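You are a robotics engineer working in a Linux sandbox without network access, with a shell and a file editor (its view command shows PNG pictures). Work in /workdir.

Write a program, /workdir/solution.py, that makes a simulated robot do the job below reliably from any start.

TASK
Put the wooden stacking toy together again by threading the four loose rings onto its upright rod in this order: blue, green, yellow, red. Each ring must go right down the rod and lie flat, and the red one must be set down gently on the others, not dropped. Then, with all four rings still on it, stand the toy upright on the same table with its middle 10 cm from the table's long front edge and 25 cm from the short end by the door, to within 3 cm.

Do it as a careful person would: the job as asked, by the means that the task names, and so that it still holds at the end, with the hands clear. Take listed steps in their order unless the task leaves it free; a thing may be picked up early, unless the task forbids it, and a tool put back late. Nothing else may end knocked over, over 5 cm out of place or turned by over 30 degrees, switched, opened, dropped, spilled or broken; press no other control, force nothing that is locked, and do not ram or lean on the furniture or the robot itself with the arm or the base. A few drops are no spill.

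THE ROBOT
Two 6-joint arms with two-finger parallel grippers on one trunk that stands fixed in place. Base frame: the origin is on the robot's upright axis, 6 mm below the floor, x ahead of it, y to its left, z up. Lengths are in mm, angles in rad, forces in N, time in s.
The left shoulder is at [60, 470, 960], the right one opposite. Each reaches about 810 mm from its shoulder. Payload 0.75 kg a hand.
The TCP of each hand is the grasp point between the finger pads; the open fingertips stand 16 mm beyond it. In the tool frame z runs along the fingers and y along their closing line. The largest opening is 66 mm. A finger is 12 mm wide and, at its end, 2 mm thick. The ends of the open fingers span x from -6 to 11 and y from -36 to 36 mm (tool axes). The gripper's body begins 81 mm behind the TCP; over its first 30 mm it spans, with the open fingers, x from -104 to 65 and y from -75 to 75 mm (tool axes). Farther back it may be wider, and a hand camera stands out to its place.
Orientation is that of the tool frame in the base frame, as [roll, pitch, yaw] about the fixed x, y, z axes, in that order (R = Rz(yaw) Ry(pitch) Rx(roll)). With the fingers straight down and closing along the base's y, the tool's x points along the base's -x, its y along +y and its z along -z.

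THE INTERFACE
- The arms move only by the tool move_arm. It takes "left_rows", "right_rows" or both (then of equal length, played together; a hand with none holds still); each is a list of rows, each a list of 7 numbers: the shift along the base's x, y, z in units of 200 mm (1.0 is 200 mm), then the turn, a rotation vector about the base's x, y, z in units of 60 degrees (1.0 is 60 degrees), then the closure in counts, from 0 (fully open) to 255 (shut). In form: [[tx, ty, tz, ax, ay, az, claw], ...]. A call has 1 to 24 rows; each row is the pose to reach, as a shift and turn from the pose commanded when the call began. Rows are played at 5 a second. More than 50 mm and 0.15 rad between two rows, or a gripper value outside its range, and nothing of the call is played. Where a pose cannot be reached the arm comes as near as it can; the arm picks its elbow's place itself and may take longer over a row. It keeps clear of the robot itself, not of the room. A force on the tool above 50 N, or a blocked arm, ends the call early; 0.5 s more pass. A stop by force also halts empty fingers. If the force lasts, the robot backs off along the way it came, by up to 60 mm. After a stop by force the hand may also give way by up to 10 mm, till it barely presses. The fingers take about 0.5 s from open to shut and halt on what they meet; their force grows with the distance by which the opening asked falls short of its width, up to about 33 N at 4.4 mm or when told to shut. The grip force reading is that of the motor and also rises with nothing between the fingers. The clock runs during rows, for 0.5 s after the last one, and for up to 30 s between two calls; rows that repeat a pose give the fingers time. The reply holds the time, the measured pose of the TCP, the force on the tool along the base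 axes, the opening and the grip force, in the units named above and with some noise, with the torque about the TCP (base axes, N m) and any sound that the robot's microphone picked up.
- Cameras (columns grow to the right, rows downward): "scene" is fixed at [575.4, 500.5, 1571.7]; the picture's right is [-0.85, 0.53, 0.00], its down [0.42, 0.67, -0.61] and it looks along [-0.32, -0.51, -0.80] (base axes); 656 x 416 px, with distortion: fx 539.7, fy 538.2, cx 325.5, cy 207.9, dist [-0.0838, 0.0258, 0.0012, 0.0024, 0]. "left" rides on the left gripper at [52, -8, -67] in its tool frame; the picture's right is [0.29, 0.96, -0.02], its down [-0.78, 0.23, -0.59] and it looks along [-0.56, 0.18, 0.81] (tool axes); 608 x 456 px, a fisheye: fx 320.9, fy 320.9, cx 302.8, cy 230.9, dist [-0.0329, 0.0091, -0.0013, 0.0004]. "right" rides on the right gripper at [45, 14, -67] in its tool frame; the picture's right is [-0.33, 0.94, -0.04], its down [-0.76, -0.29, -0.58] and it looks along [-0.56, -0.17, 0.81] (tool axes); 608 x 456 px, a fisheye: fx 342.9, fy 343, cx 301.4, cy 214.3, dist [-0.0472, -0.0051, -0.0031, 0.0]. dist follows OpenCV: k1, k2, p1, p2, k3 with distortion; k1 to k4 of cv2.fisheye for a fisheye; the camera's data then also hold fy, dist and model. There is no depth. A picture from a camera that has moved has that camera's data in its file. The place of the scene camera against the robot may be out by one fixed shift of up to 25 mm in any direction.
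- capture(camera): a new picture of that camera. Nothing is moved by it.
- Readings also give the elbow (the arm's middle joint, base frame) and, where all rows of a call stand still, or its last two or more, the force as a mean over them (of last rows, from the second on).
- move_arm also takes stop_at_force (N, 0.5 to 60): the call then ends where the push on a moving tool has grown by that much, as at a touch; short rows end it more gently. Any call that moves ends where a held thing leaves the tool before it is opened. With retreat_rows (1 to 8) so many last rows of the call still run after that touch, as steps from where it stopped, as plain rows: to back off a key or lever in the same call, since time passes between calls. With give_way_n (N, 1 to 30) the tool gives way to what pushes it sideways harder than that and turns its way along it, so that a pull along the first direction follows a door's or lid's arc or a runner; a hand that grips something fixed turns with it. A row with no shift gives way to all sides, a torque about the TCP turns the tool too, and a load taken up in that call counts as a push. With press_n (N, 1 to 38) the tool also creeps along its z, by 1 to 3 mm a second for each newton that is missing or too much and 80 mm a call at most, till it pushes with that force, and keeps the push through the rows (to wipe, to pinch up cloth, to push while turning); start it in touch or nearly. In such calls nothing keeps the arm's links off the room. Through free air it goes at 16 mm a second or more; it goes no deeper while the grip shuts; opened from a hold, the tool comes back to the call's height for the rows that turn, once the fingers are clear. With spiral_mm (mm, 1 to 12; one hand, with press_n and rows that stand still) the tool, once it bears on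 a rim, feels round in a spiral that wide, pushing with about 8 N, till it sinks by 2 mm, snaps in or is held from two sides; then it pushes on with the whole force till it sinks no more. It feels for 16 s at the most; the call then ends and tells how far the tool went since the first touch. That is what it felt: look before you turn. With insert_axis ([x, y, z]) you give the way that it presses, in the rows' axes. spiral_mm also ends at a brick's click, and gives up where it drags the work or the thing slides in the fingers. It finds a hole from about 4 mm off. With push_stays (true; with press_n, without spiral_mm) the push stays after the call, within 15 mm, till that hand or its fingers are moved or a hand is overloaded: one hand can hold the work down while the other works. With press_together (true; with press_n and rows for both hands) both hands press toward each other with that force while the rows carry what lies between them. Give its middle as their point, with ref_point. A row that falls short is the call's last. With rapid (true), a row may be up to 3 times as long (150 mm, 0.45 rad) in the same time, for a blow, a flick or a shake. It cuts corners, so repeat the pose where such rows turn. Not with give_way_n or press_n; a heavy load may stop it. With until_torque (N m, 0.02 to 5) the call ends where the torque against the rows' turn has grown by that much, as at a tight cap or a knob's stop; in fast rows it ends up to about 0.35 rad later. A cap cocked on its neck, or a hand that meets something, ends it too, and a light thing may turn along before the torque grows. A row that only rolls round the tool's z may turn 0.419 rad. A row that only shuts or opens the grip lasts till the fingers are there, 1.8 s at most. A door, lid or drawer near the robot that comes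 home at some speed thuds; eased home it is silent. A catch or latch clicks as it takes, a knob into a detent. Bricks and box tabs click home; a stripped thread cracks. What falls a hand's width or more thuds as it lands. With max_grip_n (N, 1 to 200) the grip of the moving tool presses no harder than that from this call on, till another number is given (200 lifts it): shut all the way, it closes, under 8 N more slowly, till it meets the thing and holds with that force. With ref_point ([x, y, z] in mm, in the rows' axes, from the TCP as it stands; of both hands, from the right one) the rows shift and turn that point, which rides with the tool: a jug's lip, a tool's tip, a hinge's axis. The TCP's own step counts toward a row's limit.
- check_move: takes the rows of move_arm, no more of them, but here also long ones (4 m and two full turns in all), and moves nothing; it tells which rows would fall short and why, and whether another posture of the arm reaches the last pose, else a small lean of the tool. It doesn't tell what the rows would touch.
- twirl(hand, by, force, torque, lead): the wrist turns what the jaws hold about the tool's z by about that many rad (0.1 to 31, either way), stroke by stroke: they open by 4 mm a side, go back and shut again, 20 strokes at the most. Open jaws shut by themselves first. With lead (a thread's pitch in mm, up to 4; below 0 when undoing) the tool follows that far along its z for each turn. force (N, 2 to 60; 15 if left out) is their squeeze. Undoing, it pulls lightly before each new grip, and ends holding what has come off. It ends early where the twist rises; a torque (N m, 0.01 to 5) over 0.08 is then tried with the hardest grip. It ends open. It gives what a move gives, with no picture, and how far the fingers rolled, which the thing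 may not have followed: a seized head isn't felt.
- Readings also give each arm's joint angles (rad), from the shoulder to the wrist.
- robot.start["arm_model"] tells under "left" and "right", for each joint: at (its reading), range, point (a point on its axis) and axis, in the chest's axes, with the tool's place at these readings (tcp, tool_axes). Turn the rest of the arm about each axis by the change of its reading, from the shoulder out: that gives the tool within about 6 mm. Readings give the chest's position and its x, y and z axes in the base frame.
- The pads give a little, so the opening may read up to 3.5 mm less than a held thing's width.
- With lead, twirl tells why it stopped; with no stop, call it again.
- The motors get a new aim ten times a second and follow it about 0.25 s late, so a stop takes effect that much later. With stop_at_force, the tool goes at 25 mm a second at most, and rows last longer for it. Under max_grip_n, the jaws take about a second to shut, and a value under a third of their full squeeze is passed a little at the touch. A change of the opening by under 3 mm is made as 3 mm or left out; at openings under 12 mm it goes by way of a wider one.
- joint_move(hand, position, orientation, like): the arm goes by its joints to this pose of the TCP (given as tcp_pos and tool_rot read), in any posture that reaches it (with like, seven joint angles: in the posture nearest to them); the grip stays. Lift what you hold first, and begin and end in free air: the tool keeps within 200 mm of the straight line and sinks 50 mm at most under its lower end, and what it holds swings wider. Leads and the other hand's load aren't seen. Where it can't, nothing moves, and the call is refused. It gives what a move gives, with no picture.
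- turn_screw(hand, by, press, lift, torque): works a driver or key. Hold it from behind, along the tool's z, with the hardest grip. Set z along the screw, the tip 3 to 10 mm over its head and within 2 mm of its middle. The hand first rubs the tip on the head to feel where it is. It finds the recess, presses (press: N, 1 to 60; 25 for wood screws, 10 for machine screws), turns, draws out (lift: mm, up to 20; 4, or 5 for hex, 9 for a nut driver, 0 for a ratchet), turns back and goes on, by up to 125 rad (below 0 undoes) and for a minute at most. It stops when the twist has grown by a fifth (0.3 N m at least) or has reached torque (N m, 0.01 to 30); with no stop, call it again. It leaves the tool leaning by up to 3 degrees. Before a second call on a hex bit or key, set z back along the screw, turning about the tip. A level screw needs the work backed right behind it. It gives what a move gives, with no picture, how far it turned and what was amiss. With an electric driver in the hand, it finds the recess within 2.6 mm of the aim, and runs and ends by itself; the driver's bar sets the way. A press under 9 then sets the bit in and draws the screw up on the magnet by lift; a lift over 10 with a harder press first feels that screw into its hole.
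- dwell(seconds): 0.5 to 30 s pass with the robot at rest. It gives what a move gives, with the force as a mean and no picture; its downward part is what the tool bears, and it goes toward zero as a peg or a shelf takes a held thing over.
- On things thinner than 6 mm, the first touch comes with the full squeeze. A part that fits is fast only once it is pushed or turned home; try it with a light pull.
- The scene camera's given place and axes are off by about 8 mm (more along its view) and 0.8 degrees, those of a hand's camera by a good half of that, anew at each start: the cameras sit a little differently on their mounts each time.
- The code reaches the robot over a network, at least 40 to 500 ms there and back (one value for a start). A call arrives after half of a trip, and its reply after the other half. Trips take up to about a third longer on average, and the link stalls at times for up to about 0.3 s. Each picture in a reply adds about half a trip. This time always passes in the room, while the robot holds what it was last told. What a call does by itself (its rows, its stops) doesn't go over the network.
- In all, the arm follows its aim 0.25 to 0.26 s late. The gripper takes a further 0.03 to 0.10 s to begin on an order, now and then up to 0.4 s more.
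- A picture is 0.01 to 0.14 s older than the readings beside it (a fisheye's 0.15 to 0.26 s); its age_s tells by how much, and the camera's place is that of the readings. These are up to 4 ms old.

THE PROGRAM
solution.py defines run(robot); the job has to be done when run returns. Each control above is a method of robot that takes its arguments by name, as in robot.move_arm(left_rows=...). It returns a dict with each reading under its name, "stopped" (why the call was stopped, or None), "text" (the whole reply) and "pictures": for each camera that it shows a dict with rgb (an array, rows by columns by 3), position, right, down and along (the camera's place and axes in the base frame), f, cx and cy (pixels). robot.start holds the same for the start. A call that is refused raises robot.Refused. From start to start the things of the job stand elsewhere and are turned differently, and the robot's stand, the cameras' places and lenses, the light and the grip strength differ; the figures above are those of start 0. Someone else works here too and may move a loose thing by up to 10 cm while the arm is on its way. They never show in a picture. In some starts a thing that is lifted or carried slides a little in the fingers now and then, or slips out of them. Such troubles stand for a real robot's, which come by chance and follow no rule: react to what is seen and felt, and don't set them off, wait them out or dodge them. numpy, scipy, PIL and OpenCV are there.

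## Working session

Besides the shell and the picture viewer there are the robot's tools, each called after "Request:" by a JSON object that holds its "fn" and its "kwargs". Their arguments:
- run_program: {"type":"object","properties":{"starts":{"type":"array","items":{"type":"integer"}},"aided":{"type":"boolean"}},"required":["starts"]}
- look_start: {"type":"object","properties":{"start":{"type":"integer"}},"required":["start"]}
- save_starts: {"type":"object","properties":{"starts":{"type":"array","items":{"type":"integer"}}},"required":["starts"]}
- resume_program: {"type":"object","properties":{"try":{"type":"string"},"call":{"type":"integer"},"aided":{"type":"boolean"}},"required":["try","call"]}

Start 0 reads:
time: 0.0
left_tcp_pos: [340.3, 243.7, 1074.3]
left_tool_rot: [3.133, -0.01, 3.14]
left_force: [0.4, -0.6, 0.9]
left_wrist_torque: [0.0, 0.01, 0.04]
left_gripper_width: 66.0
left_gripper_force: 0.2
left_joint angles: [0.679, 0.012, 0.0, 1.51, 0.0, 1.634, 0.677]
left_elbow: [109.1, 429.8, 1259.0]
right_tcp_pos: [288.2, -30.9, 1052.1]
right_tool_rot: [-3.129, -0.007, 3.141]
right_force: [-1.1, -1.7, -0.5]
right_wrist_torque: [0.01, -0.01, 0.02]
right_gripper_width: 66.0
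right_gripper_force: 0.0
right_joint angles: [1.091, 0.539, 0.0, 0.813, 0.0, 1.803, 1.091]
right_elbow: [154.2, -287.9, 1186.9]
chest position: [0.0, 0.1, 959.8]
chest axes: [[1.0, -0.0004, 0.0], [0.0004, 1.0, 0.0], [0.0, 0.0, 1.0]]
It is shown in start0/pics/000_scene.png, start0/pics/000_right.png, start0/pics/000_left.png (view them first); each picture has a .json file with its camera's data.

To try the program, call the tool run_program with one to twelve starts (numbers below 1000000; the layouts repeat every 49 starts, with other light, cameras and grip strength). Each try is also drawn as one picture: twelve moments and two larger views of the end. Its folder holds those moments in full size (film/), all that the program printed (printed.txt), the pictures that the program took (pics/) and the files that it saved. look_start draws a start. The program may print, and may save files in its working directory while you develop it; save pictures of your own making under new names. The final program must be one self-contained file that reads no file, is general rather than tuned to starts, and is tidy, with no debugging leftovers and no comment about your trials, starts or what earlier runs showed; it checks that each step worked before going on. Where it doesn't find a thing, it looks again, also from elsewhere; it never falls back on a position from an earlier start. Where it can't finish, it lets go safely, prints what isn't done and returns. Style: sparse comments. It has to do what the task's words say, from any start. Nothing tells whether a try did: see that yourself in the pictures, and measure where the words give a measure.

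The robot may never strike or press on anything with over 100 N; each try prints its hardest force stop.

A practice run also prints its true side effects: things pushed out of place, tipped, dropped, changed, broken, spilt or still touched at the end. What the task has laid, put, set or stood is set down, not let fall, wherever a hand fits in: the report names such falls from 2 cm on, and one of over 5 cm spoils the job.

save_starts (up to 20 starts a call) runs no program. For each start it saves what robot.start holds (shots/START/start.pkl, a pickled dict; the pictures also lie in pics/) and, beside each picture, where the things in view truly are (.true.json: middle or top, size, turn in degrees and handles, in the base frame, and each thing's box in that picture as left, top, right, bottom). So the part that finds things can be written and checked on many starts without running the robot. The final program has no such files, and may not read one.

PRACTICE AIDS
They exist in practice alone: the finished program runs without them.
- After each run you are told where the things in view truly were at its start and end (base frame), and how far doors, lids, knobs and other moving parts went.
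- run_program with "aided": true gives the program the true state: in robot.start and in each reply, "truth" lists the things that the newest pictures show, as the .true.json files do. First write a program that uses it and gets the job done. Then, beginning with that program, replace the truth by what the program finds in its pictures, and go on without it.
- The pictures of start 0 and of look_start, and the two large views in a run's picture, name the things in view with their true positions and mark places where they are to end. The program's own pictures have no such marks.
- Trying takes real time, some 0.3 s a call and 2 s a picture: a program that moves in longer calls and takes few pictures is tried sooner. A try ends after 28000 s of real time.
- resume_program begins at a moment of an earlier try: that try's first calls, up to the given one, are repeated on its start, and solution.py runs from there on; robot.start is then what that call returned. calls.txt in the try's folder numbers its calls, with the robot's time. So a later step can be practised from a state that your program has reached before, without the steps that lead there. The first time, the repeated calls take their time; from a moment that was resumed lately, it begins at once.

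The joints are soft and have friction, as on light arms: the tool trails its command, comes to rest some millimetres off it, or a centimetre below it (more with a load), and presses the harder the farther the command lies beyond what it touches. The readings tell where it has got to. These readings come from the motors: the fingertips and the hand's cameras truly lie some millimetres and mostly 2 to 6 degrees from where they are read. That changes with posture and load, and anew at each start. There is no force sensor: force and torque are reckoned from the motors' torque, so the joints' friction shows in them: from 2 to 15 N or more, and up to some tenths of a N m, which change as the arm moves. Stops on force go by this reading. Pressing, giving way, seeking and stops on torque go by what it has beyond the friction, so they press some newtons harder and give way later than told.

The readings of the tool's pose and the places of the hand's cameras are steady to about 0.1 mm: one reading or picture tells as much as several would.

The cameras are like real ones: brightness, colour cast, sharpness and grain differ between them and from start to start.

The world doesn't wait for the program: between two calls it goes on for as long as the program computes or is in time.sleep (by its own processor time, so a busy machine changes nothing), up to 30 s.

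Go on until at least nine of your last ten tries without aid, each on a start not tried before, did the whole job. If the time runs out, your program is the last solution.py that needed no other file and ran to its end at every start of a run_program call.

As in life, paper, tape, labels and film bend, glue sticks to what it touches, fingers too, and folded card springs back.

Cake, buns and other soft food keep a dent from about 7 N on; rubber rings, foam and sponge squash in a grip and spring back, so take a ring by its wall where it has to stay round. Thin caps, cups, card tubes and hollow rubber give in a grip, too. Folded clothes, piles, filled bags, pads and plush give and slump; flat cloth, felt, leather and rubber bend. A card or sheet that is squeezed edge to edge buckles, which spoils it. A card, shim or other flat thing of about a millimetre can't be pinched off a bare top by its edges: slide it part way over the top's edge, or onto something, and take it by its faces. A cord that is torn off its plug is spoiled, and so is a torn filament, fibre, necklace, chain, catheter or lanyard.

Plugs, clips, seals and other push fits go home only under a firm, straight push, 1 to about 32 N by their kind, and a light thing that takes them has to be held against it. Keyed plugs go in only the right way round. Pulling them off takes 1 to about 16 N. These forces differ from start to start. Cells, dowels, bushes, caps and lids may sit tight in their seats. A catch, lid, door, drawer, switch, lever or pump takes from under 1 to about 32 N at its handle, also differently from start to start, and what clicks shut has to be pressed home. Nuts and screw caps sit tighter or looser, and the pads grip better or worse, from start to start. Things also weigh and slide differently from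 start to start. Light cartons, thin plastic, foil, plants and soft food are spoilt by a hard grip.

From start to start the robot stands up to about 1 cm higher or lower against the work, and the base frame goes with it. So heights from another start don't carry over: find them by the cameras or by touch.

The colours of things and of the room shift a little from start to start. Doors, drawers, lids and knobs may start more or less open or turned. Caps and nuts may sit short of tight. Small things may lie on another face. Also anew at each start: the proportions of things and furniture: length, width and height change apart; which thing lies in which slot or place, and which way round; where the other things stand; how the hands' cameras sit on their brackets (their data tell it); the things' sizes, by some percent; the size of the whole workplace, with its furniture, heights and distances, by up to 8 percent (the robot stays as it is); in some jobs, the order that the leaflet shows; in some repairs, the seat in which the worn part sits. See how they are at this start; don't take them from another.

```bash
cd /workdir && ls -laR . | head -50 && cat start0/pics/*.json; nproc; free -g; python3 -c "import cv2, numpy, scipy, sys; print(cv2.__version__, numpy.__version__, scipy.__version__, sys.version)"
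```

```text
.:
total 16
drwxr-xr-x  4 agent agent 4096 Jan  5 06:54 .
drwxr-xr-x 22 root  root  4096 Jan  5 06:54 ..
drwxr-xr-x  2 agent agent 4096 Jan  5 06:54 pics
drwxr-xr-x  3 agent agent 4096 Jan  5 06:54 start0

./pics:
total 8
drwxr-xr-x 2 agent agent 4096 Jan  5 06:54 .
drwxr-xr-x 4 agent agent 4096 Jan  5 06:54 ..

./start0:
total 12
drwxr-xr-x 3 agent agent 4096 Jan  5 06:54 .
drwxr-xr-x 4 agent agent 4096 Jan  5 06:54 ..
drwxr-xr-x 2 agent agent 4096 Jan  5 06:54 pics

./start0/pics:
total 1176
drwxr-xr-x 2 agent agent   4096 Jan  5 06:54 .
drwxr-xr-x 3 agent agent   4096 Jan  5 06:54 ..
-rw-r--r-- 1 agent agent    273 Jan  1  1970 000_left.json
-rw-r--r-- 1 agent agent 383063 Jan  1  1970 000_left.png
-rw-r--r-- 1 agent agent    270 Jan  1  1970 000_right.json
-rw-r--r-- 1 agent agent 391488 Jan  1  1970 000_right.png
-rw-r--r-- 1 agent agent    273 Jan  1  1970 000_scene.json
-rw-r--r-- 1 agent agent 404616 Jan  1  1970 000_scene.png
{"position": [289.7, 235.6, 1142.5], "right": [-0.2906, 0.9565, 0.0267], "down": [0.7833, 0.2217, 0.5808], "along": [0.5496, 0.1898, -0.8137], "f": 320.9, "cx": 302.8, "cy": 230.9, "fy": 320.9, "dist": [-0.0329, 0.0091, -0.0013, 0.0004], "model": "fisheye", "age_s": 0.179}{"position": [243.6, -16.3, 1118.0], "right": [0.333, 0.9427, 0.0209], "down": [0.7648, -0.283, 0.5789], "along": [0.5516, -0.1768, -0.8151], "f": 342.9, "cx": 301.4, "cy": 214.3, "fy": 343.0, "dist": [-0.0472, -0.0051, -0.0031, 0.0], "model": "fisheye", "age_s": 0.243}{"position": [575.4, 500.5, 1571.7], "right": [-0.8484, 0.5294, 0.0], "down": [0.4211, 0.6749, -0.606], "along": [-0.3208, -0.5141, -0.7955], "f": 539.7, "cx": 325.5, "cy": 207.9, "fy": 538.2, "dist": [-0.0838, 0.0258, 0.0012, 0.0024, 0], "model": "radial", "age_s": 0.092}2
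               total        used        free      shared  buff/cache   available
Mem:               3           0           3           0           0           3
Swap:              0           0           0
4.12.0 2.3.5 1.16.1 3.13.15 (main, Aug  5 2026, 12:25:43) [GCC 15.3.0]
```

View /workdir/start0/pics/000_scene.png

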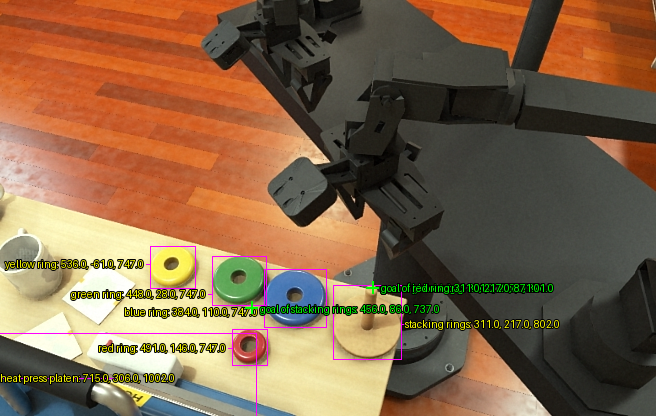

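View /workdir/start0/pics/000_right.png

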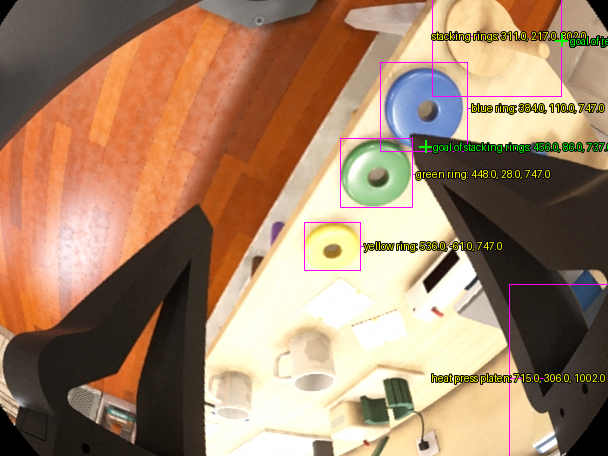

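View /workdir/start0/pics/000_left.png

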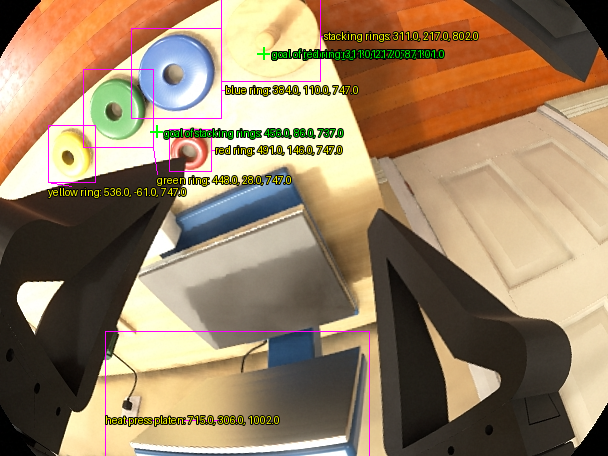

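Request:
{"fn": "save_starts", "kwargs": {"starts": [0,1,2,3,4,5,6,7,8,9,10,11,12,13,14,15,16,17,18,19]}}

```text
shots/0: start.pkl, pics/000_scene.true.json, pics/000_right.true.json, pics/000_left.true.json
shots/1: start.pkl, pics/000_scene.true.json, pics/000_right.true.json, pics/000_left.true.json
shots/2: start.pkl, pics/000_scene.true.json, pics/000_right.true.json, pics/000_left.true.json
shots/3: start.pkl, pics/000_scene.true.json, pics/000_right.true.json, pics/000_left.true.json
shots/4: start.pkl, pics/000_scene.true.json, pics/000_right.true.json, pics/000_left.true.json
shots/5: start.pkl, pics/000_scene.true.json, pics/000_right.true.json, pics/000_left.true.json
shots/6: start.pkl, pics/000_scene.true.json, pics/000_right.true.json, pics/000_left.true.json
shots/7: start.pkl, pics/000_scene.true.json, pics/000_right.true.json, pics/000_left.true.json
shots/8: start.pkl, pics/000_scene.true.json, pics/000_right.true.json, pics/000_left.true.json
shots/9: start.pkl, pics/000_scene.true.json, pics/000_right.true.json, pics/000_left.true.json
shots/10: start.pkl, pics/000_scene.true.json, pics/000_right.true.json, pics/000_left.true.json
shots/11: start.pkl, pics/000_scene.true.json, pics/000_right.true.json, pics/000_left.true.json
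shots/12: start.pkl, pics/000_scene.true.json, pics/000_right.true.json, pics/000_left.true.json
shots/13: start.pkl, pics/000_scene.true.json, pics/000_right.true.json, pics/000_left.true.json
shots/14: start.pkl, pics/000_scene.true.json, pics/000_right.true.json, pics/000_left.true.json
shots/15: start.pkl, pics/000_scene.true.json, pics/000_right.true.json, pics/000_left.true.json
shots/16: start.pkl, pics/000_scene.true.json, pics/000_right.true.json, pics/000_left.true.json
shots/17: start.pkl, pics/000_scene.true.json, pics/000_right.true.json, pics/000_left.true.json
shots/18: start.pkl, pics/000_scene.true.json, pics/000_right.true.json, pics/000_left.true.json
shots/19: start.pkl, pics/000_scene.true.json, pics/000_right.true.json, pics/000_left.true.json
```

Request:
{"fn": "look_start", "kwargs": {"start": 1}}

```text
time: 0.0
left_tcp_pos: [425.1, 366.6, 1076.5]
left_tool_rot: [3.14, -0.007, -3.141]
left_force: [-0.6, 0.5, -0.8]
left_wrist_torque: [-0.01, 0.0, 0.02]
left_gripper_width: 66.0
left_gripper_force: 0.1
left_joint angles: [0.276, 0.075, 0.0, 1.424, 0.0, 1.651, 0.276]
left_elbow: [139.0, 448.0, 1254.9]
right_tcp_pos: [288.2, -35.4, 1074.2]
right_tool_rot: [-3.128, -0.005, -3.141]
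right_force: [0.8, 1.4, 0.6]
right_wrist_torque: [-0.01, 0.0, 0.02]
right_gripper_width: 66.0
right_gripper_force: 0.0
right_joint angles: [1.087, 0.55, 0.0, 0.721, 0.0, 1.887, 1.086]
right_elbow: [156.0, -286.1, 1185.1]
chest position: [0.1, -0.2, 959.9]
chest axes: [[1.0, -0.0003, 0.0], [0.0003, 1.0, 0.0], [0.0, 0.0, 1.0]]
pictures: runs/002_start1/pics/000_scene.png, runs/002_start1/pics/000_right.png, runs/002_start1/pics/000_left.png
```

Request:
{"fn": "save_starts", "kwargs": {"starts": [20,21,22,23,24,25,26,27,28,29,30,31,32,33,34,35,36,37,38,39]}}

```text
shots/20: start.pkl, pics/000_scene.true.json, pics/000_right.true.json, pics/000_left.true.json
shots/21: start.pkl, pics/000_scene.true.json, pics/000_right.true.json, pics/000_left.true.json
shots/22: start.pkl, pics/000_scene.true.json, pics/000_right.true.json, pics/000_left.true.json
shots/23: start.pkl, pics/000_scene.true.json, pics/000_right.true.json, pics/000_left.true.json
shots/24: start.pkl, pics/000_scene.true.json, pics/000_right.true.json, pics/000_left.true.json
shots/25: start.pkl, pics/000_scene.true.json, pics/000_right.true.json, pics/000_left.true.json
shots/26: start.pkl, pics/000_scene.true.json, pics/000_right.true.json, pics/000_left.true.json
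shots/27: start.pkl, pics/000_scene.true.json, pics/000_right.true.json, pics/000_left.true.json
shots/28: start.pkl, pics/000_scene.true.json, pics/000_right.true.json, pics/000_left.true.json
shots/29: start.pkl, pics/000_scene.true.json, pics/000_right.true.json, pics/000_left.true.json
shots/30: start.pkl, pics/000_scene.true.json, pics/000_right.true.json, pics/000_left.true.json
shots/31: start.pkl, pics/000_scene.true.json, pics/000_right.true.json, pics/000_left.true.json
shots/32: start.pkl, pics/000_scene.true.json, pics/000_right.true.json, pics/000_left.true.json
shots/33: start.pkl, pics/000_scene.true.json, pics/000_right.true.json, pics/000_left.true.json
shots/34: start.pkl, pics/000_scene.true.json, pics/000_right.true.json, pics/000_left.true.json
shots/35: start.pkl, pics/000_scene.true.json, pics/000_right.true.json, pics/000_left.true.json
shots/36: start.pkl, pics/000_scene.true.json, pics/000_right.true.json, pics/000_left.true.json
shots/37: start.pkl, pics/000_scene.true.json, pics/000_right.true.json, pics/000_left.true.json
shots/38: start.pkl, pics/000_scene.true.json, pics/000_right.true.json, pics/000_left.true.json
shots/39: start.pkl, pics/000_scene.true.json, pics/000_right.true.json, pics/000_left.true.json
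```

```bash
cd /workdir && cat shots/0/pics/000_scene.true.json; echo; cat shots/0/pics/000_left.true.json; echo; ls shots/0 shots/0/pics; python3 -c "
import pickle
s=pickle.load(open('shots/0/start.pkl','rb'))
for k,v in s.items():
    if k!='pictures': print(k, repr(v))
for c,p in s['pictures'].items():
    print(c,{k:(v if k!='rgb' else v.shape) for k,v in p.items()})
"
```

```text
{"time_s": 0.0, "things": [{"name": "blue ring", "centre": [384.0, 110.0, 747.0], "size": [105.0, 100.0, 21.0], "yaw": 131.0, "tilt": 0, "foot_top_z": [737.0, 758.0], "box": [264, 269, 326, 327]}, {"name": "stacking rings", "centre": [311.0, 217.0, 802.0], "size": [112.0, 112.0, 131.0], "yaw": 127.0, "tilt": 0, "foot_top_z": [737.0, 868.0], "box": [333, 285, 401, 359]}, {"name": "green ring", "centre": [448.0, 28.0, 747.0], "size": [93.0, 88.0, 21.0], "yaw": 131.0, "tilt": 0, "foot_top_z": [737.0, 758.0], "box": [212, 256, 266, 305]}, {"name": "yellow ring", "centre": [536.0, -61.0, 747.0], "size": [80.0, 76.0, 21.0], "yaw": 153.0, "tilt": 0, "foot_top_z": [737.0, 758.0], "box": [150, 246, 195, 288]}, {"name": "red ring", "centre": [491.0, 146.0, 747.0], "size": [56.0, 53.0, 21.0], "yaw": -38.0, "tilt": 0, "foot_top_z": [737.0, 758.0], "box": [232, 329, 267, 365]}, {"name": "press table", "top": [1004.0, -162.0, 737.0], "size": [1545.0, 648.0], "yaw": -49.0}, {"name": "heat press platen", "centre": [715.0, 306.0, 1002.0], "handles": [[675.0, 271.0, 1183.0]], "moves": "turns", "axis": [-0.65, 0.76, 0.0], "pivot": [817.0, 393.0, 877.0], "now": 49.9, "shut_open": [0.0, 50.0], "box": [-7, 333, 256, 424]}]}
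{"time_s": 0.0, "things": [{"name": "blue ring", "centre": [384.0, 110.0, 747.0], "size": [105.0, 100.0, 21.0], "yaw": 131.0, "tilt": 0, "foot_top_z": [737.0, 758.0], "box": [131, 28, 221, 118]}, {"name": "stacking rings", "centre": [311.0, 217.0, 802.0], "size": [112.0, 112.0, 131.0], "yaw": 127.0, "tilt": 0, "foot_top_z": [737.0, 868.0], "box": [221, -9, 320, 81]}, {"name": "green ring", "centre": [448.0, 28.0, 747.0], "size": [93.0, 88.0, 21.0], "yaw": 131.0, "tilt": 0, "foot_top_z": [737.0, 758.0], "box": [83, 69, 153, 147]}, {"name": "yellow ring", "centre": [536.0, -61.0, 747.0], "size": [80.0, 76.0, 21.0], "yaw": 153.0, "tilt": 0, "foot_top_z": [737.0, 758.0], "box": [48, 125, 95, 182]}, {"name": "red ring", "centre": [491.0, 146.0, 747.0], "size": [56.0, 53.0, 21.0], "yaw": -38.0, "tilt": 0, "foot_top_z": [737.0, 758.0], "box": [169, 129, 211, 171]}, {"name": "press table", "top": [1004.0, -162.0, 737.0], "size": [1545.0, 648.0], "yaw": -49.0}, {"name": "heat press platen", "centre": [715.0, 306.0, 1002.0], "handles": [[675.0, 271.0, 1183.0]], "moves": "turns", "axis": [-0.65, 0.76, 0.0], "pivot": [817.0, 393.0, 877.0], "now": 49.9, "shut_open": [0.0, 50.0], "box": [105, 331, 369, 512]}]}
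shots/0:
pics
start.pkl

shots/0/pics:
000_left.json
000_left.png
000_left.true.json
000_right.json
000_right.png
000_right.true.json
000_scene.json
000_scene.png
000_scene.true.json
stopped None
text 'time: 0.0\nleft_tcp_pos: [340.3, 243.7, 1074.3]\nleft_tool_rot: [3.133, -0.01, 3.14]\nleft_force: [0.4, -0.6, 0.9]\nleft_wrist_torque: [0.0, 0.01, 0.04]\nleft_gripper_width: 66.0\nleft_gripper_force: 0.2\nleft_joint angles: [0.679, 0.012, 0.0, 1.51, 0.0, 1.634, 0.677]\nleft_elbow: [109.1, 429.8, 1259.0]\nright_tcp_pos: [288.2, -30.9, 1052.1]\nright_tool_rot: [-3.129, -0.007, 3.141]\nright_force: [-1.1, -1.7, -0.5]\nright_wrist_torque: [0.01, -0.01, 0.02]\nright_gripper_width: 66.0\nright_gripper_force: 0.0\nright_joint angles: [1.091, 0.539, 0.0, 0.813, 0.0, 1.803, 1.091]\nright_elbow: [154.2, -287.9, 1186.9]\nchest position: [0.0, 0.1, 959.8]\nchest axes: [[1.0, -0.0004, 0.0], [0.0004, 1.0, 0.0], [0.0, 0.0, 1.0]]'
time 0.0
left_tcp_pos [340.3, 243.7, 1074.3]
left_tool_rot [3.133, -0.01, 3.14]
left_force [0.4, -0.6, 0.9]
left_wrist_torque [0.0, 0.01, 0.04]
left_gripper_width 66.0
left_gripper_force 0.2
left_joint angles [0.679, 0.012, 0.0, 1.51, 0.0, 1.634, 0.677]
left_elbow [109.1, 429.8, 1259.0]
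right_tcp_pos [288.2, -30.9, 1052.1]
right_tool_rot [-3.129, -0.007, 3.141]
right_force [-1.1, -1.7, -0.5]
right_wrist_torque [0.01, -0.01, 0.02]
right_gripper_width 66.0
right_gripper_force 0.0
right_joint angles [1.091, 0.539, 0.0, 0.813, 0.0, 1.803, 1.091]
right_elbow [154.2, -287.9, 1186.9]
chest position [0.0, 0.1, 959.8]
chest axes [[1.0, -0.0004, 0.0], [0.0004, 1.0, 0.0], [0.0, 0.0, 1.0]]
arm_model {'left': {'at': [0.67911, 0.01169, 0.00017, 1.50971, -0.00035, 1.6345, 0.67719], 'range': [[-3.05433, 3.05433], [-1.81514, 1.22173], [0.0, 0.0], [0.03491, 3.10669], [-3.05433, 3.05433], [-1.8326, 2.19911], [-3.05433, 3.05433]], 'point': [[60.0, 470.0, -48.1], [60.0, 470.0, 0.0], [60.0, 470.0, 0.0], [109.1, 430.4, 299.3], [264.5, 304.9, 309.1], [342.2, 242.2, 314.1], [341.1, 243.2, 209.3]], 'axis': [[0.0, 0.0, -1.0], [0.6281, 0.7781, 0.0], [0.0, 0.0, 0.0], [0.6281, 0.7781, 0.0], [-0.7772, 0.6274, -0.0493], [0.6281, 0.7781, 0.0004], [0.0109, -0.0093, 0.9999]], 'slides': [False, False, False, False, False, False, False], 'tcp': [340.1, 244.0, 114.4], 'tool_axes': [[-0.9999, 0.0011, 0.0101], [0.0012, 1.0, 0.0093], [-0.0101, 0.0093, -0.9999]]}, 'right': {'at': [1.09135, 0.53896, 0.0, 0.81367, 0.00052, 1.80345, 1.09083], 'range': [[-3.05433, 3.05433], [-1.81514, 1.22173], [0.0, 0.0], [0.03491, 3.10669], [-3.05433, 3.05433], [-1.8326, 2.19911], [-3.05433, 3.05433]], 'point': [[60.0, -470.0, -48.0], [60.0, -470.0, 0.0], [60.0, -470.0, 0.0], [154.6, -288.0, 226.9], [244.7, -114.8, 270.2], [289.7, -28.2, 291.8], [289.0, -29.5, 187.1]], 'axis': [[0.0, 0.0, 1.0], [-0.8872, 0.4613, 0.0], [0.0, 0.0, 0.0], [-0.8872, 0.4613, 0.0], [0.4504, 0.8662, 0.2164], [-0.8873, 0.4612, 0.0006], [-0.0072, -0.0126, -0.9999]], 'slides': [False, False, False, False, False, False, False], 'tcp': [288.4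, -30.7, 92.1], 'tool_axes': [[-1.0, 0.0002, 0.0064], [0.0001, 0.9999, -0.0126], [-0.0064, -0.0126, -0.9999]]}}
scene {'position': array([ 575.4,  500.5, 1571.7]), 'right': array([-0.8484,  0.5294,  0.    ]), 'down': array([ 0.4211,  0.6749, -0.606 ]), 'along': array([-0.3208, -0.5141, -0.7955]), 'f': 539.7, 'cx': 325.5, 'cy': 207.9, 'fy': 538.2, 'dist': array([-0.0838,  0.0258,  0.0012,  0.0024,  0.    ]), 'model': 'radial', 'age_s': 0.092, 'rgb': (416, 656, 3)}
right {'position': array([ 243.6,  -16.3, 1118. ]), 'right': array([0.333 , 0.9427, 0.0209]), 'down': array([ 0.7648, -0.283 ,  0.5789]), 'along': array([ 0.5516, -0.1768, -0.8151]), 'f': 342.9, 'cx': 301.4, 'cy': 214.3, 'fy': 343.0, 'dist': array([-0.0472, -0.0051, -0.0031,  0.    ]), 'model': 'fisheye', 'age_s': 0.243, 'rgb': (456, 608, 3)}
left {'position': array([ 289.7,  235.6, 1142.5]), 'right': array([-0.2906,  0.9565,  0.0267]), 'down': array([0.7833, 0.2217, 0.5808]), 'along': array([ 0.5496,  0.1898, -0.8137]), 'f': 320.9, 'cx': 302.8, 'cy': 230.9, 'fy': 320.9, 'dist': array([-0.0329,  0.0091, -0.0013,  0.0004]), 'model': 'fisheye', 'age_s': 0.179, 'rgb': (456, 608, 3)}
```

View /workdir/runs/002_start1/pics/000_scene.png

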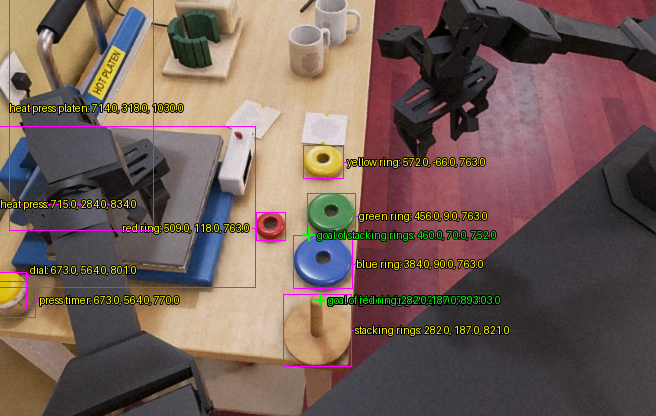

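Request:
{"fn": "save_starts", "kwargs": {"starts": [40,41,42,43,44,45,46,47,48]}}

```text
shots/40: start.pkl, pics/000_scene.true.json, pics/000_right.true.json, pics/000_left.true.json
shots/41: start.pkl, pics/000_scene.true.json, pics/000_right.true.json, pics/000_left.true.json
shots/42: start.pkl, pics/000_scene.true.json, pics/000_right.true.json, pics/000_left.true.json
shots/43: start.pkl, pics/000_scene.true.json, pics/000_right.true.json, pics/000_left.true.json
shots/44: start.pkl, pics/000_scene.true.json, pics/000_right.true.json, pics/000_left.true.json
shots/45: start.pkl, pics/000_scene.true.json, pics/000_right.true.json, pics/000_left.true.json
shots/46: start.pkl, pics/000_scene.true.json, pics/000_right.true.json, pics/000_left.true.json
shots/47: start.pkl, pics/000_scene.true.json, pics/000_right.true.json, pics/000_left.true.json
shots/48: start.pkl, pics/000_scene.true.json, pics/000_right.true.json, pics/000_left.true.json
```

```bash
cd /workdir && mkdir -p dev && cat > dev/common.py <<'EOF'
import json, pickle, numpy as np, os
def load(s):
    st=pickle.load(open(f'/workdir/shots/{s}/start.pkl','rb'))
    T={}
    for c in ('scene','left','right'):
        for t in json.load(open(f'/workdir/shots/{s}/pics/000_{c}.true.json'))['things']:
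            T.setdefault(t['name'],t)
    return st,T
def table_frame(T):
    t=T['press table']; a=np.radians(t['yaw']); u=np.array([np.cos(a),np.sin(a)]); v=np.array([-u[1],u[0]])
    c=np.array(t['top'][:2])-u*t['size'][0]/2-v*t['size'][1]/2
    return c,u,v,t['top'][2]
EOF
cd dev && python3 -c "
from common import *
np.set_printoptions(precision=0,suppress=True)
names=set()
for s in range(49):
    st,T=load(s); names|=set(T)
    c,u,v,z=table_frame(T)
    o=f'{s:2d} yaw {T[\"press table\"][\"yaw\"]:.0f} z {z:.0f} c {c} '
    for n in ['stacking rings','blue ring','green ring','yellow ring','red ring']:
        if n not in T: o+=' | none'; continue
        t=T[n]; p=np.array(t['centre'][:2])-c
        o+=f' | {p@u:.0f},{p@v:.0f} {t[\"size\"][0]:.0f}x{t[\"size\"][1]:.0f}x{t[\"size\"][2]:.0f}'
    print(o)
print(names)
for s in range(49):
    st,T=load(s); print(s, st['pictures']['scene']['position'], st['pictures']['scene']['f'], st['pictures']['scene']['rgb'].shape, st['left_tcp_pos'], st['right_tcp_pos'], st['pictures']['left']['f'],st['pictures']['left']['rgb'].shape,st['pictures']['left']['model'])
"
python3 - <<'EOF'
import cv2, numpy as np
for k in range(4):
    ims=[]
    for s in range(k*12,k*12+12):
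        im=cv2.imread(f'/workdir/shots/{s}/pics/000_scene.png'); im=cv2.resize(im,(492,312)); cv2.putText(im,str(s),(5,25),0,0.9,(0,255,0),2); ims.append(im)
    cv2.imwrite(f'/workdir/dev/m_scene{k}.png',np.vstack([np.hstack(ims[i*3:i*3+3]) for i in range(4)]))
EOF
```

```text
 0 yaw -49 z 737 c [253. 208.]  | 32,50 112x112x131 | 160,35 105x100x21 | 264,29 93x88x21 | 389,37 80x76x21 | 203,139 56x53x21
 1 yaw -45 z 752 c [239. 183.]  | 27,33 117x117x137 | 168,36 110x104x22 | 276,30 97x92x22 | 411,59 84x80x22 | 236,145 58x56x22
 2 yaw -42 z 726 c [189. 230.]  | 45,51 112x112x132 | 165,27 106x101x21 | 269,22 93x89x21 | 383,55 81x77x21 | 230,131 56x53x21
 3 yaw -46 z 749 c [254. 235.]  | 44,34 115x115x135 | 171,25 108x103x22 | 280,21 95x91x22 | 379,20 83x79x22 | 248,134 58x55x22
 4 yaw -45 z 741 c [286. 185.]  | 40,49 113x113x132 | 164,29 106x101x21 | 267,24 94x89x21 | 405,24 81x77x21 | 206,125 56x54x21
 5 yaw -44 z 724 c [268. 170.]  | 37,54 111x111x131 | 163,34 105x100x21 | 267,28 92x88x21 | 374,33 80x76x21 | 232,149 56x53x21
 6 yaw -40 z 744 c [246. 268.]  | 47,66 113x113x133 | 165,26 106x101x21 | 277,41 94x89x21 | 401,16 81x77x21 | 208,135 56x54x21
 7 yaw -49 z 744 c [248. 146.]  | 34,38 113x113x132 | 165,32 106x101x21 | 271,26 93x89x21 | 375,47 81x77x21 | 210,136 56x54x21
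 8 yaw -47 z 714 c [215. 218.]  | 48,54 112x112x131 | 162,27 105x100x21 | 265,22 93x88x21 | 372,40 80x76x21 | 200,130 56x53x21
 9 yaw -85 z 765 c [315. -24.]  | 26,55 119x119x139 | 175,33 112x106x22 | 286,27 98x94x22 | 411,78 85x81x22 | 247,143 59x56x22
10 yaw -49 z 729 c [226. 214.]  | 41,47 113x113x133 | 168,28 106x101x21 | 274,23 94x89x21 | 403,34 81x77x21 | 212,141 57x54x21
11 yaw -43 z 740 c [231. 255.]  | 42,55 111x111x131 | 159,32 105x100x21 | 261,27 92x88x21 | 376,21 80x76x21 | 233,139 56x53x21
12 yaw -43 z 733 c [211. 188.]  | 21,56 112x112x131 | 161,35 105x100x21 | 264,29 93x88x21 | 373,31 81x77x21 | 232,145 56x53x21
13 yaw -50 z 759 c [309. 160.]  | 27,69 117x117x137 | 167,33 110x104x22 | 274,28 97x92x22 | 368,37 84x80x22 | 237,151 58x56x22
14 yaw -44 z 753 c [190. 227.]  | 52,52 117x117x137 | 175,27 110x105x22 | 284,22 97x92x22 | 394,81 84x80x22 | 237,146 58x56x22
15 yaw -38 z 751 c [253. 128.]  | 35,33 115x115x135 | 163,36 108x103x22 | 268,30 95x91x22 | 381,46 83x79x22 | 229,153 58x55x22
16 yaw -51 z 741 c [236. 208.]  | 45,48 112x112x132 | 165,28 106x101x21 | 270,24 93x89x21 | 400,47 81x77x21 | 204,124 56x53x21
17 yaw -44 z 746 c [250. 178.]  | 49,51 113x113x133 | 168,24 106x101x21 | 271,20 94x89x21 | 388,12 82x78x21 | 204,137 57x54x21
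18 yaw -47 z 721 c [292. 194.]  | 49,47 113x113x132 | 168,27 106x101x21 | 274,23 93x89x21 | 394,20 81x77x21 | 241,126 56x54x21
19 yaw -39 z 774 c [241. 198.]  | 42,54 117x117x137 | 169,33 110x105x22 | 277,28 97x92x22 | 396,47 84x80x22 | 219,148 59x56x22Traceback (most recent call last):
  File "<string>", line 7, in <module>
    c,u,v,z=table_frame(T)
            ~~~~~~~~~~~^^^
  File "/workdir/dev/common.py", line 10, in table_frame
    t=T['press table']; a=np.radians(t['yaw']); u=np.array([np.cos(a),np.sin(a)]); v=np.array([-u[1],u[0]])
      ~^^^^^^^^^^^^^^^
KeyError: 'press table'
```

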